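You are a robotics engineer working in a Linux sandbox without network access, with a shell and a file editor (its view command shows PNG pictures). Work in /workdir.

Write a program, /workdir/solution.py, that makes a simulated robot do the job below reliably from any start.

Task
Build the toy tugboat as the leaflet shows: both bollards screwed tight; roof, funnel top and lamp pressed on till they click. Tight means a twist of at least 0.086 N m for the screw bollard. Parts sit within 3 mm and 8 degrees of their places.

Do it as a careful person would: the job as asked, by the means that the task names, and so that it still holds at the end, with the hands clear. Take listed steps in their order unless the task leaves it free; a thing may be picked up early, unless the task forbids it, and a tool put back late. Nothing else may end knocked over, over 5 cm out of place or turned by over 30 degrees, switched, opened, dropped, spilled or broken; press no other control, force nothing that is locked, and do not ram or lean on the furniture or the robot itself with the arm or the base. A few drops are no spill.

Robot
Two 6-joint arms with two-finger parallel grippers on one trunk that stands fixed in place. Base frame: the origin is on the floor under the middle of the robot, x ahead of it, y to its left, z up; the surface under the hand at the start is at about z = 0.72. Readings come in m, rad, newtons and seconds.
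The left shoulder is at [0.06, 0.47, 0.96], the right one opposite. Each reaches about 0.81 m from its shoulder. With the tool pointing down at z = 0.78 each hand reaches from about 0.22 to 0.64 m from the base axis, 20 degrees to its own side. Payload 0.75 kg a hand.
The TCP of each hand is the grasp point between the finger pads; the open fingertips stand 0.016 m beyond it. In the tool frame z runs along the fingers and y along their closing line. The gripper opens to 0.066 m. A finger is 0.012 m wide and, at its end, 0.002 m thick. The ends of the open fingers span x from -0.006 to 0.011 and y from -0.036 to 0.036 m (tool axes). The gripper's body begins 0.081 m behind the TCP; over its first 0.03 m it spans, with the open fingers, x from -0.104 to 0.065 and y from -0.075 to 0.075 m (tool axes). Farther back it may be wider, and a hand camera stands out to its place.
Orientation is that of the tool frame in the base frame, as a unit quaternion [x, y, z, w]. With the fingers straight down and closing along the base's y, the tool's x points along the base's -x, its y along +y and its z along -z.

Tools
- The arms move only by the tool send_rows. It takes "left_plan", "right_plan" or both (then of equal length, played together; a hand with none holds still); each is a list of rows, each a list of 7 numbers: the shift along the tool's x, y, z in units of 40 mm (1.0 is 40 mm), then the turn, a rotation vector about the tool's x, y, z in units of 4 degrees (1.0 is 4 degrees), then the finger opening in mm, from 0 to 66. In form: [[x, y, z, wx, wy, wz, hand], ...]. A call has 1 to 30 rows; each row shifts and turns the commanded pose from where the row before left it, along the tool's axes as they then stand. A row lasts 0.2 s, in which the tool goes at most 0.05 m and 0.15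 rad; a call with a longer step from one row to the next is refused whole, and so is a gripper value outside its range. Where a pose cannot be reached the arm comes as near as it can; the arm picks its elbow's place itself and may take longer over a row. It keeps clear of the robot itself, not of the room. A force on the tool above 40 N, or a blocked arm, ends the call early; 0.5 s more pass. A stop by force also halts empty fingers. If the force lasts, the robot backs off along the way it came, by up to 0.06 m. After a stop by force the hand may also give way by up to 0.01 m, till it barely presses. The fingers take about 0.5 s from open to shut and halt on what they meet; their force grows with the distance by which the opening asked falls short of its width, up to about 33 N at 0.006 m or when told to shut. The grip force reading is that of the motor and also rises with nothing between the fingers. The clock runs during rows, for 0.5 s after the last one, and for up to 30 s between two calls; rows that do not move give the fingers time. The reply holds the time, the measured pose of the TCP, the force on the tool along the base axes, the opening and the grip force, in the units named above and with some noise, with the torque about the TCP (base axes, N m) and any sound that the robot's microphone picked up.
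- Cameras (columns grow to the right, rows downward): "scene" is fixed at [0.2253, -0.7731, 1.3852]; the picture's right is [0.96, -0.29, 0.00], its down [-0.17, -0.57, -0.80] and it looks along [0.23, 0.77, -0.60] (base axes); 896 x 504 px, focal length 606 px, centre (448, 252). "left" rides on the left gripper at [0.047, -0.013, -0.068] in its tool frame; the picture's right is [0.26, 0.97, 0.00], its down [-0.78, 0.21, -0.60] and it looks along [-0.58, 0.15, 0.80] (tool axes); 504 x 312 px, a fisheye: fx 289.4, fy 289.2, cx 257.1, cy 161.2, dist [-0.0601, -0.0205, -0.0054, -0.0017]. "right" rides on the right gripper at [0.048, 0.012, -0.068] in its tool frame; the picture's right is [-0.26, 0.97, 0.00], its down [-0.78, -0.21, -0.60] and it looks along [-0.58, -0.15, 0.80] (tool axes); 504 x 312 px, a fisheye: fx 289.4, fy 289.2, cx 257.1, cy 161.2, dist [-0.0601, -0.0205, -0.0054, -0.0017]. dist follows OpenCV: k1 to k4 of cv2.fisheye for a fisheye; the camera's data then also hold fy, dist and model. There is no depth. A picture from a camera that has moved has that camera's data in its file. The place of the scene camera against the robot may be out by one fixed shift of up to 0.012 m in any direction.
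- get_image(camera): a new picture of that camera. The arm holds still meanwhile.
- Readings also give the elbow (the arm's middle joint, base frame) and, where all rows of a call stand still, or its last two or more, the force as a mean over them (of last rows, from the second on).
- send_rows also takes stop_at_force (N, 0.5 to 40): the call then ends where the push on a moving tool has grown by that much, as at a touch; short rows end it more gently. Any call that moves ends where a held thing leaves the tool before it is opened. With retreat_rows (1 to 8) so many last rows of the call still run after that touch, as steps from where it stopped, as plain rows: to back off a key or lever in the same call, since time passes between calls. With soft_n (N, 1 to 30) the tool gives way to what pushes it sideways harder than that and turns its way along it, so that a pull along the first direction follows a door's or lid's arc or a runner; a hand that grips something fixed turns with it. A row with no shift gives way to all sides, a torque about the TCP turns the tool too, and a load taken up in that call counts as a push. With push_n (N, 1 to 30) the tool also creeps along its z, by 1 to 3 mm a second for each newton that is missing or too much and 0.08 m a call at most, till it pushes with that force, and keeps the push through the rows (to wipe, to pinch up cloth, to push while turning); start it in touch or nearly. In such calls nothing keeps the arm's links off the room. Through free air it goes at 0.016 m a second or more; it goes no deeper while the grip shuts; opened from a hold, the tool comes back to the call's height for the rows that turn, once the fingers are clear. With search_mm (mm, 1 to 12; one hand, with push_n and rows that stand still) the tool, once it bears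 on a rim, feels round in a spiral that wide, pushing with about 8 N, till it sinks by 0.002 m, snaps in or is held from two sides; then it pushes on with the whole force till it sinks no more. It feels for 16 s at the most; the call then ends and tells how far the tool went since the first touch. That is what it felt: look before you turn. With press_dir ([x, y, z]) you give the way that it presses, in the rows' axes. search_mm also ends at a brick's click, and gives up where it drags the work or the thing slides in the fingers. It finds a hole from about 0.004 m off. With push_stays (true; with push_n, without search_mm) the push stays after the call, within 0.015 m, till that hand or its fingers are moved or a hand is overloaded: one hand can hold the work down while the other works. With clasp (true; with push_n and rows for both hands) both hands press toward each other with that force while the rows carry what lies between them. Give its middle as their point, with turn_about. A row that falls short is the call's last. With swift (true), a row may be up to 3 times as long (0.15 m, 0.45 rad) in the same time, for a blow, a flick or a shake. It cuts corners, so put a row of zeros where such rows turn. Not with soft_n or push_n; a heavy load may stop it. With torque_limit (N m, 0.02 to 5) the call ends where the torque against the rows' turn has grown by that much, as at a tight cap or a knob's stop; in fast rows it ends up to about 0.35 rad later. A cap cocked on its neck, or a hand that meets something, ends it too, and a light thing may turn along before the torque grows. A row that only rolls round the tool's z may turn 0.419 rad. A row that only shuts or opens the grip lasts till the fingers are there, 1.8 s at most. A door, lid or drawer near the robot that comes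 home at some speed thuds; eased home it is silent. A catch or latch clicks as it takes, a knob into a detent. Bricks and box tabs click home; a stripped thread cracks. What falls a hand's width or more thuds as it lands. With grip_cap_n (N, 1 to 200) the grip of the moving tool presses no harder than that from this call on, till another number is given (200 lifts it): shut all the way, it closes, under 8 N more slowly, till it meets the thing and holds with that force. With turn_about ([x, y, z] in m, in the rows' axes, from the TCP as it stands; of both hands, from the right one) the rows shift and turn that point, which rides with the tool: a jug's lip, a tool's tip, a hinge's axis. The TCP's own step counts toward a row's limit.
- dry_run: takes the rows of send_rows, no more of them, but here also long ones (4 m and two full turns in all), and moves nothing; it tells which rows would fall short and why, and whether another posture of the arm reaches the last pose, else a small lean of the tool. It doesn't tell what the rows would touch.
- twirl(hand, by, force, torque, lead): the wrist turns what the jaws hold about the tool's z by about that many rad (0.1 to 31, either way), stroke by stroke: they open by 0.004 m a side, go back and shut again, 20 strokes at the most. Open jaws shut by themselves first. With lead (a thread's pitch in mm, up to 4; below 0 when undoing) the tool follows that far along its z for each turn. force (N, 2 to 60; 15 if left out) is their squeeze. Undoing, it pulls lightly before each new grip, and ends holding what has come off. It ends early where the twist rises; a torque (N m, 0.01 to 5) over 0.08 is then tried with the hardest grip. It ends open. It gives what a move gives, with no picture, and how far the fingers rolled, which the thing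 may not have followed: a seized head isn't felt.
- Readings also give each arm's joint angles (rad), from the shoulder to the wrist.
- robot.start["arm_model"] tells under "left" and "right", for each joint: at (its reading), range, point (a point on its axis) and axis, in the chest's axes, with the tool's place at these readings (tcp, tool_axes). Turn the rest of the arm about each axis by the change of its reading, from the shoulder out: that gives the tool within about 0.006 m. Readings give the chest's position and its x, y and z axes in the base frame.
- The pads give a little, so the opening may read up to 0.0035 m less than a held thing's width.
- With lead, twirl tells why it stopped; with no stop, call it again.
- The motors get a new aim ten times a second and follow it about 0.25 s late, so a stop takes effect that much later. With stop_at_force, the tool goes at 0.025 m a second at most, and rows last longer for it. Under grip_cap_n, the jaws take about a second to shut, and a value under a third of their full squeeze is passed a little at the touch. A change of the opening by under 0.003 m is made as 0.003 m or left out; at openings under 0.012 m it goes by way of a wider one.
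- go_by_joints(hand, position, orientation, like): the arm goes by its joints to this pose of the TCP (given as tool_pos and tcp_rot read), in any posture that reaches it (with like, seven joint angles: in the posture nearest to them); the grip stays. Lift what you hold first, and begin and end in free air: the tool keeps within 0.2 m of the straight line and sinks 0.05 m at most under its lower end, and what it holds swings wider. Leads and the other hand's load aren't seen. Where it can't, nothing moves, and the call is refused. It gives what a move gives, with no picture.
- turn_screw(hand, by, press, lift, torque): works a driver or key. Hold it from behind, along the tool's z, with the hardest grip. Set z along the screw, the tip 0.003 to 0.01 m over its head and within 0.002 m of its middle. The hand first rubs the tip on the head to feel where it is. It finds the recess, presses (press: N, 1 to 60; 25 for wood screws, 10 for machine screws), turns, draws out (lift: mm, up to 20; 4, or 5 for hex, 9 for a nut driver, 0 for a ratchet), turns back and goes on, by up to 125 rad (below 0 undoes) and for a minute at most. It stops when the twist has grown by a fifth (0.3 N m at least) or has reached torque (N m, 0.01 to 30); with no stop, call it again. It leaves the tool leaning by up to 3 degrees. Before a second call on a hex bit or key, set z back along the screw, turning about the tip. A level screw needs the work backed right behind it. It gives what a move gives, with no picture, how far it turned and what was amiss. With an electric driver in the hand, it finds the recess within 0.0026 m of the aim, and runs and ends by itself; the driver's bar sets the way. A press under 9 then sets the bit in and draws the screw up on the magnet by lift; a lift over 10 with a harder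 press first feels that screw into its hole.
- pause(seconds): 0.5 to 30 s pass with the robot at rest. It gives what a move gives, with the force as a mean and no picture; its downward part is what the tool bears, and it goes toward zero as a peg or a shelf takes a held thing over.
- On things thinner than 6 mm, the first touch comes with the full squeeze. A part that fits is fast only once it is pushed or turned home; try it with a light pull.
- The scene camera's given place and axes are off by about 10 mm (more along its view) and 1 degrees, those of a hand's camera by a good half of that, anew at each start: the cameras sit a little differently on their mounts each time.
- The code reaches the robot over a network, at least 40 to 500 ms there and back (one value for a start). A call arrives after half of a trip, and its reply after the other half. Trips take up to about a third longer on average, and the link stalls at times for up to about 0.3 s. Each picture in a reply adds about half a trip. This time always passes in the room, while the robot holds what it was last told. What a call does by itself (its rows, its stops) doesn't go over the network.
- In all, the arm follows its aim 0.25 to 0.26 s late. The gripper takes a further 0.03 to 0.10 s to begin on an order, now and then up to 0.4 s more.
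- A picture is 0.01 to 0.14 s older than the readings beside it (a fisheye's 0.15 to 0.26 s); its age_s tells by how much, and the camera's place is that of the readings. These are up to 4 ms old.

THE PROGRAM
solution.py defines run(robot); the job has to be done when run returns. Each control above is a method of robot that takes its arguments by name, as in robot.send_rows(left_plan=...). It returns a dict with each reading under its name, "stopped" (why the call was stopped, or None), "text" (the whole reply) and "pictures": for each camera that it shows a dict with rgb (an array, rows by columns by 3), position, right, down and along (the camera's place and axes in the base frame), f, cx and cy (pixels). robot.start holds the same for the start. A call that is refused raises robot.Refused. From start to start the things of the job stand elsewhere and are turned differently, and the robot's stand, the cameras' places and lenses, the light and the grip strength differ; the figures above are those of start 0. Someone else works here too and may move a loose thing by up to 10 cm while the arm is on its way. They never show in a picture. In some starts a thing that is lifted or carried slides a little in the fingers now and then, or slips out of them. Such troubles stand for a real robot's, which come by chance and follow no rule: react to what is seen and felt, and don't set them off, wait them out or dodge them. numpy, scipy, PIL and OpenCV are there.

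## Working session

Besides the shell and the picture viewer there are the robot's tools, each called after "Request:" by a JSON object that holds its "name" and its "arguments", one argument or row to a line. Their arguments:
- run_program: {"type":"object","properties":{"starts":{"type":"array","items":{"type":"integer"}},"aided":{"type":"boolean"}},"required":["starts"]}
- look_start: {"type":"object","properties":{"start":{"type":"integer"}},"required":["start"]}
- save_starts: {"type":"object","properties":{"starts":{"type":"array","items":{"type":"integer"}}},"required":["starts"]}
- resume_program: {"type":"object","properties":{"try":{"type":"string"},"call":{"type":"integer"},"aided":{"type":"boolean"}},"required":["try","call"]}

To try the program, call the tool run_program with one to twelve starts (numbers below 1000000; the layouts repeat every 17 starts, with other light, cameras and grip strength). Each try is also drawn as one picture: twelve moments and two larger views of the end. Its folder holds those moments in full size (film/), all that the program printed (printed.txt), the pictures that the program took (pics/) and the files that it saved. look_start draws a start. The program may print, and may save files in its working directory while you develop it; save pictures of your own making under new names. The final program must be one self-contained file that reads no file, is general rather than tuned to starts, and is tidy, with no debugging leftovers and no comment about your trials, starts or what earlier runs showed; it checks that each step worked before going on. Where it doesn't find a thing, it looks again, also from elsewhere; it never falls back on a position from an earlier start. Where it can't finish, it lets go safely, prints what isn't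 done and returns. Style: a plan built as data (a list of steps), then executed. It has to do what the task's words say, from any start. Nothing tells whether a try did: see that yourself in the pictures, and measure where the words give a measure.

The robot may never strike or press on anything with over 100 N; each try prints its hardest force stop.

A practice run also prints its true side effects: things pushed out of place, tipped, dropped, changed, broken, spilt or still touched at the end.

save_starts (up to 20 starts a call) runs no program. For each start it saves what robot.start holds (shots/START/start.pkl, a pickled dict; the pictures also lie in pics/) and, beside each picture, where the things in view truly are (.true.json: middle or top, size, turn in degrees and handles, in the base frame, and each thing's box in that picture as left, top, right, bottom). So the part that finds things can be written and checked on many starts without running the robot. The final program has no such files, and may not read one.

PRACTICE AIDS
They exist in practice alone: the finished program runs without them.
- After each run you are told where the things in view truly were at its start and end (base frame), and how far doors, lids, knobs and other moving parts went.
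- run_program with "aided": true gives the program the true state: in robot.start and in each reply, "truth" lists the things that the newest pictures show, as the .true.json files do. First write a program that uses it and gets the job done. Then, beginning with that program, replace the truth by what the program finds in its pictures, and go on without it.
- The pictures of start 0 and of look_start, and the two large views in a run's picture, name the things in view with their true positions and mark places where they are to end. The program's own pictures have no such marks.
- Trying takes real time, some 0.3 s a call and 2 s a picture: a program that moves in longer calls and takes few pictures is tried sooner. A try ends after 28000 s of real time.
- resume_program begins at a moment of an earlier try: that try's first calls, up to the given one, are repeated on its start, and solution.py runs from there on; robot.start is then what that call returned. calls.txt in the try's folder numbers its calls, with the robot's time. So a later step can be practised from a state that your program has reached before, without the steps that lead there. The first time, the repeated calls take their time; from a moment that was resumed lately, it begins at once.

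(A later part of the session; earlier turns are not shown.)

Request:
{"name": "run_program", "arguments": {
  "starts": [17,18,20,24,25,27,28,29,30,31],
  "aided": true
}}

```text
start 17: the program ran to its end; ended at 770 s after 437 calls; force stops 0; side effects: none; picture: runs/034_start17/film.png
truly, at the start (base frame, m): ballast weight middle [0.657, 0.278, 0.738], turned -46.0 degrees; ballast weight middle [0.437, 0.101, 0.738], turned 76.0 degrees; toy tug deck middle [0.405, -0.065, 0.737], turned -89.0 degrees; toy tug cabin middle [0.643, -0.291, 0.771], turned 94.0 degrees; wheelhouse middle [0.535, -0.27, 0.746], turned -88.0 degrees; red funnel ring middle [0.399, -0.253, 0.735], turned 101.0 degrees; white funnel ring middle [0.462, -0.255, 0.735], turned 86.0 degrees; red funnel ring middle [0.614, -0.373, 0.735], turned -7.0 degrees; toy mast middle [0.375, -0.292, 0.761], turned -83.0 degrees; pennant middle [0.365, -0.332, 0.737], turned 140.0 degrees; life ring middle [0.408, 0.252, 0.733], turned -85.0 degrees; toy barrel middle [0.519, 0.124, 0.742], turned -102.0 degrees; life ring middle [0.47, 0.157, 0.733], turned 39.0 degrees; toy barrel middle [0.37, 0.118, 0.742], turned -95.0 degrees; paddle wheel middle [0.61, 0.18, 0.751], turned -76.0 degrees; screw bollard middle [0.475, 0.266, 0.738], turned 16.0 degrees
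truly, at the end (base frame, m): ballast weight middle [0.657, 0.278, 0.738], turned -47.0 degrees; ballast weight middle [0.437, 0.101, 0.738], turned 76.0 degrees; toy tug deck middle [0.559, -0.079, 0.781], turned -90.0 degrees; toy tug cabin middle [0.558, -0.079, 0.821], turned -90.0 degrees; wheelhouse middle [0.557, -0.106, 0.832], turned -90.0 degrees; red funnel ring middle [0.399, -0.253, 0.735], turned 101.0 degrees; white funnel ring middle [0.462, -0.255, 0.735], turned 86.0 degrees; red funnel ring middle [0.614, -0.373, 0.735], turned -7.0 degrees; toy mast middle [0.557, -0.106, 0.89], turned -161.0 degrees; pennant middle [0.556, -0.094, 0.892], turned -89.0 degrees; life ring middle [0.408, 0.252, 0.733], turned -85.0 degrees; toy barrel middle [0.519, 0.124, 0.742], turned -102.0 degrees; life ring middle [0.47, 0.157, 0.733], turned 39.0 degrees; toy barrel middle [0.37, 0.118, 0.742], turned -95.0 degrees; paddle wheel middle [0.61, 0.18, 0.751], turned -76.0 degrees; screw bollard middle [0.475, 0.266, 0.738], turned 16.0 degrees
cabin: injected drop
wheelhouse: injected drop
lamp: injected drop
undone [] astray []

start 18: the program ran to its end; ended at 2552 s after 1221 calls; force stops 0; side effects: none; picture: runs/034_start18/film.png
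truly, at the start (base frame, m): ballast weight middle [0.569, 0.376, 0.738], turned 92.0 degrees; ballast weight middle [0.345, 0.267, 0.738], turned 82.0 degrees; toy tug deck middle [0.355, 0.035, 0.737], turned -89.0 degrees; toy tug cabin middle [0.582, -0.277, 0.771], turned 68.0 degrees; wheelhouse middle [0.485, -0.17, 0.746], turned -88.0 degrees; red funnel ring middle [0.389, -0.212, 0.735], turned -137.0 degrees; white funnel ring middle [0.287, -0.132, 0.735], turned -12.0 degrees; red funnel ring middle [0.374, -0.286, 0.735], turned 46.0 degrees; toy mast middle [0.325, -0.192, 0.761], turned -83.0 degrees; pennant middle [0.594, -0.143, 0.737], turned -27.0 degrees; life ring middle [0.356, 0.377, 0.733], turned -117.0 degrees; toy barrel middle [0.523, 0.228, 0.742], turned -24.0 degrees; life ring middle [0.411, 0.339, 0.733], turned -21.0 degrees; toy barrel middle [0.3, 0.311, 0.742], turned -54.0 degrees; paddle wheel middle [0.487, 0.299, 0.751], turned -34.0 degrees; screw bollard middle [0.285, 0.38, 0.738], turned -15.0 degrees
truly, at the end (base frame, m): ballast weight middle [0.569, 0.376, 0.738], turned 92.0 degrees; ballast weight middle [0.345, 0.267, 0.738], turned 82.0 degrees; toy tug deck middle [0.51, 0.025, 0.781], turned -90.0 degrees; toy tug cabin middle [0.51, 0.025, 0.821], turned -90.0 degrees; wheelhouse middle [0.511, -0.001, 0.832], turned -90.0 degrees; red funnel ring middle [0.389, -0.212, 0.735], turned -137.0 degrees; white funnel ring middle [0.287, -0.132, 0.735], turned -12.0 degrees; red funnel ring middle [0.374, -0.286, 0.735], turned 46.0 degrees; toy mast middle [0.511, -0.001, 0.89], turned -174.0 degrees; pennant middle [0.511, 0.011, 0.892], turned -90.0 degrees; life ring middle [0.356, 0.377, 0.733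], turned -117.0 degrees; toy barrel middle [0.523, 0.228, 0.742], turned -24.0 degrees; life ring middle [0.411, 0.339, 0.733], turned -21.0 degrees; toy barrel middle [0.3, 0.311, 0.742], turned -54.0 degrees; paddle wheel middle [0.487, 0.299, 0.751], turned -34.0 degrees; screw bollard middle [0.285, 0.38, 0.738], turned -15.0 degrees
cabin: injected drop
roof: injected drop
lamp: injected drop
lamp: no lamp is to be seen
lamp: no lamp is to be seen
lamp: no lamp is to be seen
lamp: no lamp is to be seen
lamp: no lamp is to be seen
lamp: no lamp is to be seen
FAILED lamp Setback('lamp keeps going wrong')
undone [] astray []

start 20: the program ran to its end; ended at 906 s after 511 calls; force stops 0; side effects: none; picture: runs/034_start20/film.png
truly, at the start (base frame, m): ballast weight middle [0.297, 0.378, 0.738], turned -10.0 degrees; ballast weight middle [0.453, 0.274, 0.738], turned -101.0 degrees; toy tug deck middle [0.355, 0.035, 0.737], turned -89.0 degrees; toy tug cabin middle [0.575, -0.23, 0.771], turned -88.0 degrees; wheelhouse middle [0.395, -0.146, 0.746], turned -171.0 degrees; red funnel ring middle [0.281, -0.19, 0.735], turned -113.0 degrees; white funnel ring middle [0.28, -0.287, 0.735], turned 59.0 degrees; red funnel ring middle [0.608, -0.084, 0.735], turned -30.0 degrees; toy mast middle [0.325, -0.192, 0.761], turned -83.0 degrees; pennant middle [0.453, -0.162, 0.737], turned 50.0 degrees; life ring middle [0.353, 0.37, 0.733], turned -30.0 degrees; toy barrel middle [0.555, 0.247, 0.742], turned 93.0 degrees; life ring middle [0.399, 0.264, 0.733], turned 136.0 degrees; toy barrel middle [0.332, 0.286, 0.742], turned 87.0 degrees; paddle wheel middle [0.534, 0.327, 0.751], turned 25.0 degrees; screw bollard middle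 [0.607, 0.196, 0.738], turned -49.0 degrees
truly, at the end (base frame, m): ballast weight middle [0.297, 0.378, 0.738], turned -11.0 degrees; ballast weight middle [0.453, 0.274, 0.738], turned -101.0 degrees; toy tug deck middle [0.511, 0.022, 0.781], turned -90.0 degrees; toy tug cabin middle [0.512, 0.022, 0.821], turned -90.0 degrees; wheelhouse middle [0.512, -0.005, 0.832], turned 90.0 degrees; red funnel ring middle [0.281, -0.19, 0.735], turned -113.0 degrees; white funnel ring middle [0.28, -0.287, 0.735], turned 59.0 degrees; red funnel ring middle [0.61, -0.083, 0.735], turned -34.0 degrees; toy mast middle [0.512, -0.005, 0.89], turned -82.0 degrees; pennant middle [0.512, 0.008, 0.892], turned -91.0 degrees; life ring middle [0.353, 0.37, 0.733], turned -30.0 degrees; toy barrel middle [0.555, 0.247, 0.742], turned 93.0 degrees; life ring middle [0.399, 0.264, 0.733], turned 136.0 degrees; toy barrel middle [0.332, 0.286, 0.742], turned 87.0 degrees; paddle wheel middle [0.534, 0.327, 0.751], turned 25.0 degrees; screw bollard middle [0.607, 0.196, 0.738], turned -49.0 degrees
cabin: injected drop
wheelhouse: injected drop
mast: injected drop
pennant: injected drop
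lamp: injected drop
undone [] astray []

start 24: the program ran to its end; ended at 1248 s after 621 calls; force stops 0; side effects: none; picture: runs/034_start24/film.png
truly, at the start (base frame, m): ballast weight middle [0.466, 0.221, 0.738], turned 65.0 degrees; ballast weight middle [0.435, 0.125, 0.738], turned -84.0 degrees; toy tug deck middle [0.275, -0.079, 0.737], turned 101.0 degrees; toy tug cabin middle [0.525, -0.38, 0.771], turned -88.0 degrees; wheelhouse middle [0.457, -0.326, 0.746], turned -90.0 degrees; red funnel ring middle [0.352, -0.284, 0.735], turned -163.0 degrees; white funnel ring middle [0.373, -0.446, 0.735], turned -73.0 degrees; red funnel ring middle [0.322, -0.347, 0.735], turned -39.0 degrees; toy mast middle [0.275, -0.342, 0.761], turned -83.0 degrees; pennant middle [0.239, -0.386, 0.737], turned 65.0 degrees; life ring middle [0.28, 0.195, 0.733], turned -91.0 degrees; toy barrel middle [0.517, 0.078, 0.742], turned -145.0 degrees; life ring middle [0.401, 0.189, 0.733], turned -163.0 degrees; toy barrel middle [0.334, 0.096, 0.742], turned 125.0 degrees; paddle wheel middle [0.54, 0.158, 0.751], turned 172.0 degrees; screw bollard middle [0.341, 0.21, 0.738], turned -74.0 degrees
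truly, at the end (base frame, m): ballast weight middle [0.435, 0.125, 0.738], turned -84.0 degrees; toy tug deck middle [0.461, -0.129, 0.781], turned -89.0 degrees; toy tug cabin middle [0.462, -0.13, 0.821], turned -89.0 degrees; wheelhouse middle [0.463, -0.157, 0.832], turned -89.0 degrees; red funnel ring middle [0.352, -0.284, 0.735], turned -163.0 degrees; white funnel ring middle [0.373, -0.446, 0.735], turned -73.0 degrees; red funnel ring middle [0.322, -0.347, 0.735], turned -39.0 degrees; toy mast middle [0.463, -0.157, 0.89], turned -95.0 degrees; pennant middle [0.463, -0.145, 0.892], turned -90.0 degrees; life ring middle [0.28, 0.195, 0.733], turned -91.0 degrees; toy barrel middle [0.517, 0.078, 0.742], turned -145.0 degrees; life ring middle [0.401, 0.189, 0.733], turned -163.0 degrees; toy barrel middle [0.334, 0.096, 0.742], turned 125.0 degrees; paddle wheel middle [0.54, 0.158, 0.751], turned 172.0 degrees; screw bollard middle [0.341, 0.21, 0.738], turned -74.0 degrees; screw bollard middle [0.388, 0.092, 0.738], turned -20.0 degrees
cabin: injected drop
mast: injected drop
lamp: injected drop
undone [] astray []

start 25: the program ran to its end; ended at 1499 s after 573 calls; force stops 0; side effects: none; picture: runs/034_start25/film.png
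truly, at the start (base frame, m): ballast weight middle [0.36, 0.244, 0.738], turned 27.0 degrees; ballast weight middle [0.547, 0.149, 0.738], turned 167.0 degrees; toy tug deck middle [0.355, -0.065, 0.737], turned -89.0 degrees; toy tug cabin middle [0.569, -0.323, 0.771], turned -65.0 degrees; wheelhouse middle [0.485, -0.27, 0.746], turned -88.0 degrees; red funnel ring middle [0.405, -0.255, 0.735], turned -86.0 degrees; white funnel ring middle [0.405, -0.379, 0.735], turned -89.0 degrees; red funnel ring middle [0.602, -0.212, 0.735], turned 152.0 degrees; toy mast middle [0.325, -0.292, 0.761], turned -83.0 degrees; pennant middle [0.386, -0.332, 0.737], turned -179.0 degrees; life ring middle [0.282, 0.278, 0.733], turned -165.0 degrees; toy barrel middle [0.343, 0.198, 0.742], turned 61.0 degrees; life ring middle [0.297, 0.135, 0.733], turned -35.0 degrees; toy barrel middle [0.479, 0.142, 0.742], turned -20.0 degrees; paddle wheel middle [0.575, 0.215, 0.751], turned -89.0 degrees; screw bollard middle [0.288, 0.21, 0.738], turned 57.0 degrees
truly, at the end (base frame, m): ballast weight middle [0.36, 0.244, 0.738], turned 27.0 degrees; ballast weight middle [0.547, 0.149, 0.738], turned 167.0 degrees; toy tug deck middle [0.512, -0.077, 0.781], turned -90.0 degrees; toy tug cabin middle [0.683, -0.332, 0.748], turned 179.0 degrees; wheelhouse middle [0.485, -0.27, 0.746], turned -88.0 degrees; red funnel ring middle [0.405, -0.255, 0.735], turned -86.0 degrees; white funnel ring middle [0.405, -0.379, 0.735], turned -89.0 degrees; red funnel ring middle [0.602, -0.211, 0.735], turned 152.0 degrees; toy mast middle [0.325, -0.292, 0.761], turned -83.0 degrees; pennant middle [0.386, -0.332, 0.737], turned -179.0 degrees; life ring middle [0.282, 0.278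, 0.733], turned -165.0 degrees; toy barrel middle [0.343, 0.198, 0.742], turned 61.0 degrees; life ring middle [0.297, 0.135, 0.733], turned -35.0 degrees; toy barrel middle [0.479, 0.142, 0.742], turned -20.0 degrees; paddle wheel middle [0.575, 0.215, 0.751], turned -89.0 degrees; screw bollard middle [0.288, 0.21, 0.738], turned 57.0 degrees
cabin: injected drop
cabin: the fingers did not close on the cabin
cabin: the fingers did not close on the cabin
cabin: the fingers did not close on the cabin
cabin: the fingers did not close on the cabin
cabin: the fingers did not close on the cabin
cabin: the fingers did not close on the cabin
FAILED cabin Setback('cabin keeps going wrong')
undone [] astray []

start 27: the program ran to its end; ended at 2772 s after 1263 calls; force stops 0; side effects: none; picture: runs/034_start27/film.png
truly, at the start (base frame, m): ballast weight middle [0.529, 0.327, 0.738], turned -29.0 degrees; ballast weight middle [0.505, 0.247, 0.738], turned 137.0 degrees; toy tug deck middle [0.355, -0.015, 0.737], turned -89.0 degrees; toy tug cabin middle [0.594, -0.317, 0.771], turned -179.0 degrees; wheelhouse middle [0.498, -0.233, 0.746], turned 177.0 degrees; red funnel ring middle [0.358, -0.339, 0.735], turned -160.0 degrees; white funnel ring middle [0.302, -0.335, 0.735], turned -101.0 degrees; red funnel ring middle [0.35, -0.19, 0.735], turned -86.0 degrees; toy mast middle [0.325, -0.242, 0.761], turned -83.0 degrees; pennant middle [0.607, -0.215, 0.737], turned -107.0 degrees; life ring middle [0.318, 0.302, 0.733], turned 19.0 degrees; toy barrel middle [0.343, 0.185, 0.742], turned -160.0 degrees; life ring middle [0.314, 0.241, 0.733], turned 145.0 degrees; toy barrel middle [0.415, 0.152, 0.742], turned 10.0 degrees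; paddle wheel middle [0.584, 0.201, 0.751], turned -162.0 degrees; screw bollard middle [0.42, 0.32, 0.738], turned -117.0 degrees
truly, at the end (base frame, m): toy tug deck middle [0.512, -0.025, 0.781], turned -90.0 degrees; toy tug cabin middle [0.513, -0.024, 0.821], turned -90.0 degrees; wheelhouse middle [0.513, -0.052, 0.832], turned -90.0 degrees; red funnel ring middle [0.357, -0.339, 0.735], turned -160.0 degrees; white funnel ring middle [0.302, -0.335, 0.735], turned -101.0 degrees; red funnel ring middle [0.35, -0.19, 0.735], turned -86.0 degrees; toy mast middle [0.513, -0.052, 0.89], turned -12.0 degrees; pennant middle [0.513, -0.04, 0.892], turned -90.0 degrees; toy barrel middle [0.343, 0.185, 0.742], turned -160.0 degrees; toy barrel middle [0.415, 0.152, 0.742], turned 10.0 degrees; paddle wheel middle [0.584, 0.201, 0.751], turned -162.0 degrees; wheelhouse roof middle [0.513, -0.052, 0.858], turned -90.0 degrees; funnel top middle [0.61, -0.152, 0.736], turned -107.0 degrees; masthead lamp middle [0.513, -0.052, 0.925], turned -74.0 degrees; purple towel middle [0.609, 0.54, 0.733], its own corners [[0.676, 0.369, 0.727], [0.742, 0.632, 0.723], [0.511, 0.708, 0.725], [0.475, 0.452, 0.723]], 53% lying open
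cabin: injected drop
wheelhouse: injected drop
wheelhouse: no wheelhouse is to be seen
wheelhouse: no wheelhouse is to be seen
wheelhouse: no wheelhouse is to be seen
mast: injected drop
lamp: injected drop
undone [] astray []

start 28: the program ran to its end; ended at 825 s after 535 calls; force stops 0; side effects: none; picture: runs/034_start28/film.png
truly, at the start (base frame, m): ballast weight middle [0.367, 0.206, 0.738], turned -95.0 degrees; ballast weight middle [0.578, 0.1, 0.738], turned 26.0 degrees; toy tug deck middle [0.355, -0.115, 0.737], turned -89.0 degrees; toy tug cabin middle [0.589, -0.344, 0.771], turned -143.0 degrees; wheelhouse middle [0.616, -0.15, 0.746], turned 96.0 degrees; red funnel ring middle [0.405, -0.305, 0.735], turned -86.0 degrees; white funnel ring middle [0.381, -0.377, 0.735], turned 148.0 degrees; red funnel ring middle [0.485, -0.323, 0.735], turned 24.0 degrees; toy mast middle [0.325, -0.342, 0.761], turned -83.0 degrees; pennant middle [0.455, -0.438, 0.737], turned -170.0 degrees; life ring middle [0.317, 0.19, 0.733], turned 34.0 degrees; toy barrel middle [0.448, 0.075, 0.742], turned -6.0 degrees; life ring middle [0.501, 0.128, 0.733], turned 56.0 degrees; toy barrel middle [0.358, 0.057, 0.742], turned -173.0 degrees; paddle wheel middle [0.575, 0.165, 0.751], turned -89.0 degrees; screw bollard middle [0.41, 0.195, 0.738], turned -93.0 degrees
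truly, at the end (base frame, m): ballast weight middle [0.367, 0.206, 0.738], turned -95.0 degrees; ballast weight middle [0.578, 0.1, 0.738], turned 26.0 degrees; toy tug deck middle [0.512, -0.127, 0.781], turned -90.0 degrees; toy tug cabin middle [0.513, -0.127, 0.821], turned -90.0 degrees; wheelhouse middle [0.513, -0.153, 0.832], turned 90.0 degrees; red funnel ring middle [0.405, -0.305, 0.735], turned -86.0 degrees; white funnel ring middle [0.381, -0.377, 0.735], turned 148.0 degrees; red funnel ring middle [0.485, -0.323, 0.735], turned 24.0 degrees; toy mast middle [0.513, -0.153, 0.89], turned -12.0 degrees; pennant middle [0.513, -0.141, 0.892], turned -91.0 degrees; life ring middle [0.317, 0.19, 0.733], turned 34.0 degrees; toy barrel middle [0.448, 0.075, 0.742], turned -6.0 degrees; life ring middle [0.501, 0.128, 0.733], turned 56.0 degrees; toy barrel middle [0.358, 0.057, 0.742], turned -173.0 degrees; paddle wheel middle [0.575, 0.165, 0.751], turned -89.0 degrees; screw bollard middle [0.41, 0.195, 0.738], turned -93.0 degrees
cabin: injected drop
wheelhouse: injected drop
roof: injected drop
lamp: injected drop
undone [] astray []

start 29: the program ran to its end; ended at 1291 s after 643 calls; force stops 0; side effects: none; picture: runs/034_start29/film.png
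truly, at the start (base frame, m): ballast weight middle [0.583, 0.328, 0.738], turned 36.0 degrees; ballast weight middle [0.597, 0.194, 0.738], turned 165.0 degrees; toy tug deck middle [0.405, -0.015, 0.737], turned -89.0 degrees; toy tug cabin middle [0.66, -0.298, 0.771], turned 9.0 degrees; wheelhouse middle [0.377, -0.192, 0.746], turned 6.0 degrees; red funnel ring middle [0.437, -0.22, 0.735], turned -82.0 degrees; white funnel ring middle [0.455, -0.329, 0.735], turned -89.0 degrees; red funnel ring middle [0.455, -0.267, 0.735], turned -95.0 degrees; toy mast middle [0.375, -0.242, 0.761], turned -83.0 degrees; pennant middle [0.378, -0.288, 0.737], turned 0.0 degrees; life ring middle [0.393, 0.318, 0.733], turned -174.0 degrees; toy barrel middle [0.55, 0.18, 0.742], turned 100.0 degrees; life ring middle [0.35, 0.262, 0.733], turned -70.0 degrees; toy barrel middle [0.474, 0.167, 0.742], turned 50.0 degrees; paddle wheel middle [0.41, 0.174, 0.751], turned -176.0 degrees; screw bollard middle [0.512, 0.3, 0.738], turned -44.0 degrees
truly, at the end (base frame, m): ballast weight middle [0.583, 0.329, 0.738], turned 36.0 degrees; ballast weight middle [0.597, 0.195, 0.738], turned 165.0 degrees; toy tug deck middle [0.559, -0.025, 0.781], turned -90.0 degrees; toy tug cabin middle [0.559, -0.025, 0.821], turned -91.0 degrees; wheelhouse middle [0.558, -0.052, 0.832], turned 89.0 degrees; red funnel ring middle [0.437, -0.22, 0.735], turned -82.0 degrees; white funnel ring middle [0.455, -0.329, 0.735], turned -89.0 degrees; red funnel ring middle [0.455, -0.267, 0.735], turned -95.0 degrees; toy mast middle [0.558, -0.053, 0.89], turned -145.0 degrees; pennant middle [0.557, -0.041, 0.892], turned -89.0 degrees; life ring middle [0.393, 0.318, 0.733],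 turned -174.0 degrees; toy barrel middle [0.55, 0.181, 0.742], turned 100.0 degrees; life ring middle [0.35, 0.262, 0.733], turned -70.0 degrees; toy barrel middle [0.474, 0.167, 0.742], turned 50.0 degrees; paddle wheel middle [0.41, 0.174, 0.751], turned -176.0 degrees; screw bollard middle [0.512, 0.3, 0.738], turned -44.0 degrees
cabin: injected drop
roof: injected drop
roof: the roof did not go in
roof: something is in the way of the roof
roof: the right arm was stopped: stopped in row 18 (right hand): the held thing left the tool; the commanded pose is now the measured one
undone [] astray []

start 30: the program ran to its end; ended at 966 s after 492 calls; force stops 0; side effects: none; picture: runs/034_start30/film.png
truly, at the start (base frame, m): ballast weight middle [0.489, 0.375, 0.738], turned -11.0 degrees; ballast weight middle [0.472, 0.231, 0.738], turned 66.0 degrees; toy tug deck middle [0.305, 0.035, 0.737], turned -89.0 degrees; toy tug cabin middle [0.552, -0.291, 0.771], turned 138.0 degrees; wheelhouse middle [0.418, -0.18, 0.746], turned -27.0 degrees; red funnel ring middle [0.233, -0.224, 0.735], turned 18.0 degrees; white funnel ring middle [0.313, -0.298, 0.735], turned 10.0 degrees; red funnel ring middle [0.565, 0.004, 0.735], turned 50.0 degrees; toy mast middle [0.275, -0.192, 0.761], turned -83.0 degrees; pennant middle [0.262, -0.288, 0.737], turned -119.0 degrees; life ring middle [0.369, 0.355, 0.733], turned -171.0 degrees; toy barrel middle [0.316, 0.22, 0.742], turned -58.0 degrees; life ring middle [0.261, 0.293, 0.733], turned 92.0 degrees; toy barrel middle [0.365, 0.231, 0.742], turned -18.0 degrees; paddle wheel middle [0.525, 0.315, 0.751], turned -89.0 degrees; screw bollard middle [0.421, 0.37, 0.738], turned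 111.0 degrees
truly, at the end (base frame, m): toy tug deck middle [0.462, 0.023, 0.781], turned -90.0 degrees; toy tug cabin middle [0.463, 0.023, 0.821], turned -90.0 degrees; wheelhouse middle [0.463, -0.004, 0.832], turned 90.0 degrees; red funnel ring middle [0.233, -0.224, 0.735], turned 18.0 degrees; white funnel ring middle [0.313, -0.298, 0.735], turned 10.0 degrees; red funnel ring middle [0.565, 0.004, 0.735], turned 50.0 degrees; toy mast middle [0.462, -0.004, 0.89], turned 170.0 degrees; pennant middle [0.462, 0.008, 0.892], turned -89.0 degrees; wheelhouse roof middle [0.463, -0.004, 0.858], turned -90.0 degrees; funnel top middle [0.331, -0.189, 0.736], turned -21.0 degrees; masthead lamp middle [0.462, -0.004, 0.925], turned -179.0 degrees; purple towel middle [0.559, 0.59, 0.733], its own corners [[0.626, 0.419, 0.727], [0.692, 0.683, 0.723], [0.461, 0.758, 0.725], [0.425, 0.502, 0.723]], 53% lying open
cabin: injected drop
pennant: injected drop
lamp: injected drop
undone [] astray []

start 31: the program ran to its end; ended at 1006 s after 507 calls; force stops 0; side effects: none; picture: runs/034_start31/film.png
truly, at the start (base frame, m): ballast weight middle [0.555, 0.26, 0.738], turned -155.0 degrees; ballast weight middle [0.615, 0.146, 0.738], turned -102.0 degrees; toy tug deck middle [0.405, -0.065, 0.737], turned -89.0 degrees; toy tug cabin middle [0.625, -0.33, 0.771], turned -88.0 degrees; wheelhouse middle [0.535, -0.27, 0.746], turned -88.0 degrees; red funnel ring middle [0.455, -0.255, 0.735], turned -86.0 degrees; white funnel ring middle [0.455, -0.379, 0.735], turned -89.0 degrees; red funnel ring middle [0.431, -0.317, 0.735], turned 100.0 degrees; toy mast middle [0.375, -0.292, 0.761], turned -83.0 degrees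; pennant middle [0.367, -0.333, 0.737], turned 84.0 degrees; life ring middle [0.38, 0.245, 0.733], turned -91.0 degrees; toy barrel middle [0.44, 0.125, 0.742], turned 111.0 degrees; life ring middle [0.363, 0.182, 0.733], turned 92.0 degrees; toy barrel middle [0.565, 0.164, 0.742], turned 17.0 degrees; paddle wheel middle [0.625, 0.215, 0.751], turned -89.0 degrees; screw bollard middle [0.437, 0.259, 0.738], turned 39.0 degrees
truly, at the end (base frame, m): ballast weight middle [0.555, 0.26, 0.738], turned -155.0 degrees; ballast weight middle [0.615, 0.146, 0.738], turned -102.0 degrees; toy tug deck middle [0.558, -0.076, 0.781], turned -90.0 degrees; toy tug cabin middle [0.558, -0.076, 0.821], turned -90.0 degrees; wheelhouse middle [0.557, -0.104, 0.832], turned -90.0 degrees; red funnel ring middle [0.455, -0.255, 0.735], turned -86.0 degrees; white funnel ring middle [0.455, -0.379, 0.735], turned -89.0 degrees; red funnel ring middle [0.431, -0.317, 0.735], turned 100.0 degrees; toy mast middle [0.557, -0.104, 0.89], turned -150.0 degrees; pennant middle [0.557, -0.091, 0.892], turned -93.0 degrees; life ring middle [0.38, 0.245, 0.733], turned -91.0 degrees; toy barrel middle [0.44, 0.125, 0.742], turned 111.0 degrees; life ring middle [0.363, 0.182, 0.733], turned 92.0 degrees; toy barrel middle [0.565, 0.164, 0.742], turned 17.0 degrees; paddle wheel middle [0.625, 0.215, 0.751], turned -89.0 degrees; screw bollard middle [0.437, 0.259, 0.738], turned 39.0 degrees
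cabin: injected drop
roof: the roof is not where it was
pennant: injected drop
pennant: there is no way to grip the pennant
lamp: injected drop
undone [] astray []
```

```bash
cd /workdir; ls; wc -l src/*.py; cat solution.py; ls runs | tail -15
```

```text
build.py
dev
m.sh
mont.py
pics
runs
shots
solution.py
src
src_bak_027
src_bak_028
src_bak_029
src_bak_031
src_bak_032
src_bak_033
start0
v
   303 src/arm.py
   274 src/bench.py
   258 src/geo.py
   185 src/job.py
   214 src/parts.py
   276 src/plan.py
   366 src/scene.py
   162 src/space.py
    37 src/steps.py
   174 src/vis.py
   426 src/work.py
  2675 total
import sys; sys.path[:0]=['/workdir/dev']
from harness import *
def run(robot):
    inject({'*':0.4,'deck':0.0,'cabin':0.8,'lamp':0.25}); lamp_trials(4)
    dev_run(robot,skip=('ballast','bollard','barrel','ring','funnel','paddle'),limit=100)
033_start40
033_start43
033_start46
033_start49
033_start50
034_start17
034_start18
034_start20
034_start24
034_start25
034_start27
034_start28
034_start29
034_start30
034_start31
```

```bash
cd /workdir; grep "TRIAL\|  put" runs/034*/log.txt | cut -c1-200 | head -120
```

```text
runs/034_start17/log.txt: 116   put True 0.85 1.26
runs/034_start17/log.txt: 196   put True 2.17 0.68
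runs/034_start17/log.txt: 245   put True 0.31 1.12
runs/034_start17/log.txt: 272   put True 0.31 0.61
runs/034_start17/log.txt: 300   put True 0.03 0.29
runs/034_start17/log.txt: 334   put False 33.79 1.90
runs/034_start17/log.txt: 414   put True -0.48 0.42
runs/034_start18/log.txt: 104   put True 0.13 1.16
runs/034_start18/log.txt: 376   put True 0.89 1.46
runs/034_start18/log.txt: 429   put True 0.35 2.66
runs/034_start18/log.txt: 481   put True -0.12 1.13
runs/034_start18/log.txt: 510   put True 0.66 1.14
runs/034_start18/log.txt: 570   put True -0.98 0.65
runs/034_start18/log.txt: 596   TRIAL right [0.3 0.6 21.7] [0.3 0.8 2.9] 0.22
runs/034_start18/log.txt: 607   TRIAL right [-1.6 -0.9 20.5] [0.7 0.8 7.7] 0.33
runs/034_start18/log.txt: 618   TRIAL right [-0.1 -0.4 18.6] [-0.2 -0.3 7.4] 0.45
runs/034_start18/log.txt: 629   TRIAL right [0.2 -0.1 21.7] [0.0 0.5 7.3] 0.49
runs/034_start20/log.txt: 119   put False 3.25 0.58
runs/034_start20/log.txt: 177   put True 1.12 1.28
runs/034_start20/log.txt: 235   put True 0.69 1.46
runs/034_start20/log.txt: 263   put True -0.13 1.07
runs/034_start20/log.txt: 343   put True 1.96 2.15
runs/034_start20/log.txt: 403   put True 0.70 1.06
runs/034_start20/log.txt: 425   TRIAL right [0.3 -0.3 18.4] [0.1 0.2 10.1] 0.25
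runs/034_start20/log.txt: 433   TRIAL right [-0.2 -0.2 19.3] [0.7 0.7 4.4] 0.25
runs/034_start20/log.txt: 439   TRIAL right [0.3 -0.1 15.8] [-0.9 -0.4 3.5] 0.25
runs/034_start20/log.txt: 447   TRIAL right [0.1 0.2 20.1] [-0.8 0.1 3.6] 0.22
runs/034_start20/log.txt: 486   put True -0.81 2.38
runs/034_start24/log.txt: 106   put True 0.86 1.53
runs/034_start24/log.txt: 163   put True 0.36 1.04
runs/034_start24/log.txt: 184   put True 0.33 1.26
runs/034_start24/log.txt: 210   put True 0.02 0.59
runs/034_start24/log.txt: 297   put True 0.20 0.77
runs/034_start24/log.txt: 335   put True -1.33 0.28
runs/034_start24/log.txt: 359   TRIAL right [-0.1 0.4 11.1] [-1.0 0.7 8.6] 0.31
runs/034_start24/log.txt: 366   TRIAL right [-0.1 -0.2 17.6] [-1.2 0.3 8.7] 0.32
runs/034_start24/log.txt: 374   TRIAL right [0.0 0.4 22.5] [-0.8 1.4 8.5] 0.34
runs/034_start24/log.txt: 383   TRIAL right [-0.1 0.3 16.1] [-0.9 0.4 8.7] 0.34
runs/034_start24/log.txt: 474   put False 7.71 2.03
runs/034_start24/log.txt: 484   put False 7.49 1.05
runs/034_start24/log.txt: 494   put False 7.15 1.28
runs/034_start24/log.txt: 507   put False 7.20 1.62
runs/034_start24/log.txt: 519   put False 7.01 0.76
runs/034_start24/log.txt: 530   put False 7.18 0.72
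runs/034_start24/log.txt: 542   put False 7.18 0.66
runs/034_start24/log.txt: 554   put False 7.11 1.14
runs/034_start24/log.txt: 568   put False 6.96 0.90
runs/034_start24/log.txt: 581   put False 6.63 0.69
runs/034_start24/log.txt: 598   put True -1.33 1.54
runs/034_start25/log.txt: 103   put True 0.14 1.48
runs/034_start27/log.txt: 102   put True 0.41 0.75
runs/034_start27/log.txt: 270   put True 0.35 0.76
runs/034_start27/log.txt: 871   put True 1.31 1.24
runs/034_start27/log.txt: 897   put True 0.18 2.18
runs/034_start27/log.txt: 962   put True 0.79 2.28
runs/034_start27/log.txt:1001   put True -0.68 0.45
runs/034_start27/log.txt:1028   TRIAL right [-0.3 -0.2 12.1] [-1.0 -1.3 6.0] 0.50
runs/034_start27/log.txt:1039   TRIAL right [-0.1 -0.4 18.2] [0.3 -0.4 5.8] 0.72
runs/034_start27/log.txt:1049   TRIAL right [0.1 0.1 14.9] [0.8 0.4 5.7] 0.63
runs/034_start27/log.txt:1062   TRIAL right [0.3 -0.2 19.3] [0.5 -0.3 5.5] 0.84
runs/034_start27/log.txt:1236   put True -0.09 0.72
runs/034_start28/log.txt: 125   put True -0.43 1.01
runs/034_start28/log.txt: 182   put True 0.32 1.31
runs/034_start28/log.txt: 257   put True 0.41 0.99
runs/034_start28/log.txt: 316   put True -0.67 0.76
runs/034_start28/log.txt: 342   put True -3.48 0.25
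runs/034_start28/log.txt: 376   put True -0.30 1.15
runs/034_start28/log.txt: 397   TRIAL right [-0.3 0.0 15.7] [-1.4 -2.8 1.6] 0.61
runs/034_start28/log.txt: 407   TRIAL right [-0.2 0.3 18.8] [-0.7 -0.3 2.7] 0.63
runs/034_start28/log.txt: 418   TRIAL right [-0.7 -0.6 20.6] [-0.1 -1.8 7.7] 0.60
runs/034_start28/log.txt: 425   TRIAL right [-0.3 -0.1 18.6] [0.7 -1.7 7.3] 0.59
runs/034_start28/log.txt: 512   put True -0.53 1.21
runs/034_start29/log.txt: 108   put True 0.06 0.43
runs/034_start29/log.txt: 163   put True 1.84 0.82
runs/034_start29/log.txt: 189   put True 0.23 0.84
runs/034_start29/log.txt: 301   put False 17.30 1.62
runs/034_start29/log.txt: 317   put False 18.24 4.98
runs/034_start29/log.txt: 333   put False 18.54 1.76
runs/034_start29/log.txt: 349   put False 18.06 6.65
runs/034_start29/log.txt: 477   put True 1.52 1.92
runs/034_start29/log.txt: 504   put True 0.11 0.69
runs/034_start29/log.txt: 535   put True 0.13 0.57
runs/034_start29/log.txt: 567   TRIAL right [0.5 -0.1 15.3] [-1.6 0.6 0.9] 0.10
runs/034_start29/log.txt: 578   TRIAL right [-0.4 0.2 12.0] [-0.2 0.7 7.4] 0.10
runs/034_start29/log.txt: 586   TRIAL right [-0.3 0.1 20.4] [-1.1 -0.0 7.8] 0.10
runs/034_start29/log.txt: 591   TRIAL right [0.3 0.2 17.3] [0.0 0.8 7.8] 0.11
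runs/034_start29/log.txt: 607   put False 8.57 1.11
runs/034_start29/log.txt: 620   put True 0.85 2.04
runs/034_start30/log.txt:  99   put True 0.54 1.83
runs/034_start30/log.txt: 154   put True 0.51 1.91
runs/034_start30/log.txt: 181   put True 0.26 0.83
runs/034_start30/log.txt: 209   put True 0.40 0.84
runs/034_start30/log.txt: 240   put True 1.00 0.88
runs/034_start30/log.txt: 332   put True 0.61 1.22
runs/034_start30/log.txt: 393   TRIAL left [-0.2 -0.4 17.9] [-0.2 -0.1 4.7] 0.23
runs/034_start30/log.txt: 402   TRIAL left [0.1 0.3 16.8] [-0.6 0.3 4.1] 0.24
runs/034_start30/log.txt: 412   TRIAL left [-0.3 0.2 20.7] [-1.5 1.0 1.6] 0.24
runs/034_start30/log.txt: 421   TRIAL left [-0.2 0.1 19.8] [-1.3 0.4 4.0] 0.25
runs/034_start30/log.txt: 445   put True -12.68 3.99
runs/034_start31/log.txt: 103   put True 0.82 1.03
runs/034_start31/log.txt: 190   put True 0.54 1.89
runs/034_start31/log.txt: 213   put True 0.44 0.85
runs/034_start31/log.txt: 260   put True 0.30 1.57
runs/034_start31/log.txt: 293   put True 1.91 0.58
runs/034_start31/log.txt: 385   put False 40.41 0.84
runs/034_start31/log.txt: 401   put False 49.25 0.75
runs/034_start31/log.txt: 418   put True 0.56 0.87
runs/034_start31/log.txt: 480   put True -0.01 1.17
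```

```bash
cd /workdir; cat src/job.py src/steps.py
```

```text
from work import *
# ---------------------------------------------------------------- the job

TRIES = 7


class Job:
    """Works through the plan, and keeps count of the parts that are fitted."""

    def __init__(self, robot):
        self.link = Link(robot)
        self.bench = Bench(self.link)
        self.hand, self.fitted, self.caught, self.astray = Hand(self.bench), {}, set(), []

    @property
    def undone(self):
        return [step for step in STEPS if self.fitted.get(step.name) not in self.bench.parts]

    def seat(self, step):
        return self.fitted[step.host].pose @ step.offset

    def persist(self, name, action, *arguments):
        """Do something, and after a setback get clear and take it up anew."""
        for count in range(TRIES):
            try:
                if count:
                    self.hand.recover()
                return action(*arguments)
            except Setback as trouble:
                note('!! setback', name, str(trouble))  #DEV
                print(f"{name}: {trouble}")
        raise Setback(f"{name} keeps going wrong")

    def survey(self):
        self.bench.survey()
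        self.fitted["hull"] = self.bench.hull

    def shift(self, part, move, coming=()):
        """Make a planned move, but push a part that is too hemmed in for it; tells whether the part is now in the hand."""
        bench, hand, stroke = self.bench, self.hand, None
        if pick_toll(bench, part, bench.ground(part)) > CRAMPED:
            stroke = plan_push(bench, part, push_ends(bench, part, coming))
        if not (stroke or coming or np.isfinite(move.toll)) and bench.haunts(part):
            stroke = plan_push(bench, part, stirs(bench, part))
        if stroke:
            note(part.kind.name, 'push', stroke.arm.side, np.degrees(np.pi - lean(stroke.tool)), stroke.tip / MM, stroke.shift / MM, 'toll', stroke.toll, 'at', (carry(stroke.tool, stroke.tip) - part.middle) / MM)  #DEV
            hand.push(part, stroke)
        elif np.isfinite(move.toll):
            note(part.kind.name, move.arm.side, 'tilt', np.degrees(np.arctan2(-(part.pose @ move.tool)[2, 0], -(part.pose @ move.tool)[2, 2])), 'toll', move.toll, 'relay' * (move.relay is not None))  #DEV
            hand.take(move)
            if move.relay is not None:
                hand.set_down(move.relay)
        elif not coming:
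            bench.lose(part)
            bench.ghosts.append(part)
            raise Setback(f"there is no way to grip the {part.kind.name}")
        return hand.part is part

    def clear_the_way(self):
        """Move the parts that would be hard to reach by the time they are needed."""
        bench, built = self.bench, {"hull": self.bench.hull}
        for index, step in enumerate(STEPS):
            seat, coming = built[step.host].pose @ step.offset, list(built.values())
            used = [part for part in bench.parts if not part.fitted and all(part.kind is not later.kind for later in STEPS[index:])]
            for _ in range(9):
                bench.seek()
                tolls = {part: pick_toll(bench, part, bench.ground(part, *used, coming=coming)) for part in bench.loose(step.kind)}
                for part in [part for part, toll in tolls.items() if toll > 6][:2]:
                    if tolls[part] > min(pick_toll(bench, part, bench.ground(part)) + 4, CRAMPED):
                        self.shift(part, plan_move(bench, part, seat, step.depth + HOVER + 4 * MM, coming), coming)
                        break
                else:
                    break
            built[step.name] = Part(step.kind, seat)

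    def fetch(self, step):
        """Get a part for a step into the hand, in a grip that suits its seat."""
        bench = self.bench
        for _ in range(8):
            bench.seek(everywhere=not bench.loose(step.kind))
            moves = [plan_move(bench, part, self.seat(step), step.depth + HOVER + 4 * MM) for part in bench.loose(step.kind)]
            if not moves:
                raise Setback(f"no {step.kind.name} is to be seen")
            move = min(moves, key=lambda move: move.toll)
            if self.shift(move.part, move):
                return move.part
        raise Setback(f"the {step.kind.name} cannot be gripped the right way")

    def sits(self, part, step, fastened=False):
        """Look whether a part is in its seat, and turn it back if it has only swivelled.

        One that has yet to be screwed down may be on its way there."""
        above = step.rests * (step.fasten == "screw" and not fastened)
        for turns_left in range(4, -1, -1):
            if self.hand.sits(part, lambda: self.seat(step), above or min(step.depth, 5 * MM), above):
                return True
            seat = self.seat(step)
            in_seat = part in self.bench.parts and np.linalg.norm((part.pose - seat)[:3, 3]) < 3 * MM
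            if not (turns_left and part.kind.swivels and in_seat and part.misfit(seat)[2] > 0.06):
                return False
            self.hand.turn_back(part, seat)

    def in_place(self, step):
        """The part that an earlier attempt has left in the seat or let fall into it, if there is one.

        One that has clicked or caught its thread is not pulled at again, as the boat would come with it."""
        bench, seat = self.bench, self.seat(step)
        if step.kind in bench.missing and any(np.linalg.norm((lead - seat[:3, 3])[:2]) < 0.04 for lead in bench.leads):
            bench.add(Part(step.kind, seat))
        for part in bench.loose(step.kind):
            if min(part.misfit(seat)[0], np.hypot(*(part.pose - seat)[:2, 3])) < 4 * MM:
                self.hand.face(part)
                if self.sits(part, step) and step.fasten != "press" or step in self.caught and part in bench.parts:
                    return part
        self.caught.discard(step)

    def carry_out(self, step):
        note('STEP', step.name)  #DEV
        hand, part = self.hand, self.in_place(step)
        if not part:
            part = self.fetch(step)
            went_in = hand.put(step, lambda: self.seat(step), self.fitted[step.host])
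            if step.fasten == "press" and went_in:
                self.caught.add(step)
            hand.let_go()
            if not self.sits(part, step):
                raise Setback(f"the {step.kind.name} does not sit in its place")
            if step.fasten == "press" and not went_in:
                raise Setback(f"the {step.kind.name} did not click")
        if step.fasten == "screw":
            self.caught.add(step)
            hand.screw(part, self.seat(step))
            if not self.sits(part, step, True):
                raise Setback("the bollard is not right down")
        part.pose, part.fitted, self.fitted[step.name] = self.seat(step), True, part

    def inspect(self):
        """Look the boat over from both sides; a part that has left its place counts as lost."""
        bench, hand, shots = self.bench, self.hand, []
        for hand.arm in bench.arms:
            ground, eyes = bench.ground(), []
            for _ in range(2):
                joints = viewpoint(hand.arm, ground, bench.hull.pose[:3, 3] + (0, 0.02, 0.09), 0.25, eyes, 0.8)
                if joints is not None:
                    bench.travel(hand.arm, joints, ground)
                    shots.append(hand.look())
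                    eyes.append(shots[-1].camera[:3, 3])
        note('inspect', *shots)  #DEV
        self.astray = []
        for step in STEPS:
            part = self.fitted[step.name]
            seat = part.pose
            worth, count = merit(shots, bench.parts, part, SEATED)
            note('  ', step.name, worth, count, np.array(part.misfit(seat)) / (MM, MM, np.pi / 180))  #DEV
            if count > 40 and (worth < LIKELY or (np.array(part.misfit(seat)) > (3 * MM, 3 * MM, 0.09)).any()):
                hand.face(part)
                if not self.sits(part, step, True):
                    self.astray.append(step)
            part.pose = self.seat(step)

    def build(self):
        self.persist("survey", self.survey)
        self.persist("clearing the way", self.clear_the_way)
        for _ in range(2):
            for step in self.undone:
                self.persist(step.name, self.carry_out, step)
            self.persist("inspection", self.inspect)
            if not self.undone:
                break

    def wind_up(self):
        self.hand.recover()
        for arm in self.bench.arms:
            self.bench.park(arm)


def run(robot):
    job = Job(robot)
    for action in (job.build, lambda: job.persist("winding up", job.wind_up)):
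        try:
            action()
        except Setback as trouble:
            print(f"Giving up: {trouble}.")
    faults = [step.name for step in STEPS if step in job.undone + job.astray]
    print(f"Not done: {', '.join(faults)}." if faults else "The tugboat is built.")
from plan import *
# ---------------------------------------------------------------- the plan

class Step:
    """A part to be fitted: on which part and where, how deep it goes in, and which of its points have to meet."""

    def __init__(self, name, kind, host, at, depth, fasten=None, marks=((0, 0, 0),), yaw=0.0, rests=0.0, wobbly=False):
        self.name, self.kind, self.host, self.fasten, self.rests, self.wobbly = name, kind, host, fasten, rests * MM, wobbly
        self.offset, self.depth, self.marks = frame(np.array(at) * MM, rot_z(yaw)), depth * MM, np.array(marks) * MM


def corners(length, width):
    return level(oblong(length, width), 0)


STEPS = [
    Step("aft ballast weight", WEIGHT, "hull", (POCKETS[0], 0, FLOOR), 4.4, marks=corners(14, 14)),
    Step("fore ballast weight", WEIGHT, "hull", (POCKETS[1], 0, FLOOR), 4.4, marks=corners(14, 14)),
    Step("deck", DECK_PLATE, "hull", (-0.75, 0, RIM + 0.3), 20.2, marks=[(x, 0, 0) for x in HOLES]),
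    Step("aft bollard", BOLLARD, "hull", (STUDS[0], 0, 49.7), 14.2, "screw", rests=7.2),
    Step("fore bollard", BOLLARD, "hull", (STUDS[1], 0, 49.7), 14.2, "screw", rests=7.2),
    Step("port barrel", BARREL, "deck", (*CUP, DECK), 6.4),
    Step("starboard barrel", BARREL, "deck", (CUP[0], -CUP[1], DECK), 6.4),
    Step("port life ring", LIFE_RING, "deck", (*PEG, DECK), 11.1),
    Step("starboard life ring", LIFE_RING, "deck", (PEG[0], -PEG[1], DECK), 11.1),
    Step("cabin", CABIN_BOX, "deck", (0.15, 0, DECK), 12.6, marks=corners(45, 23)),
    Step("lower red funnel ring", RED_RING, "cabin", (POST, 0, 36.3), 50.5),
    Step("white funnel ring", WHITE_RING, "cabin", (POST, 0, 50.3), 36.5),
    Step("upper red funnel ring", RED_RING, "cabin", (POST, 0, 64.3), 22.5),
    Step("funnel top", FUNNEL_TOP, "cabin", (POST, 0, 78.5), 8.3, "press", rests=1.5),
    Step("wheelhouse", WHEELHOUSE, "cabin", (26.95, 0, 36.3), 6.2, marks=corners(16, 19)),
    Step("roof", ROOF_PLATE, "wheelhouse", (0, 0, 31.6), 3.8, "press", corners(18, 21), rests=1.4),
    Step("mast", MAST, "roof", (0, 0, 11.1), 11.2),
    Step("pennant", PENNANT, "mast", (0, 0, 26), 40.7, yaw=np.pi),
    Step("lamp", LAMP, "mast", (0, 0, 58.2), 8.5, "press", rests=1.7, wobbly=True),
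    Step("paddle wheel", WHEEL, "hull", FORK, 27.0, marks=[(0, y, 0) for y in (-27, 27)]),
]
```

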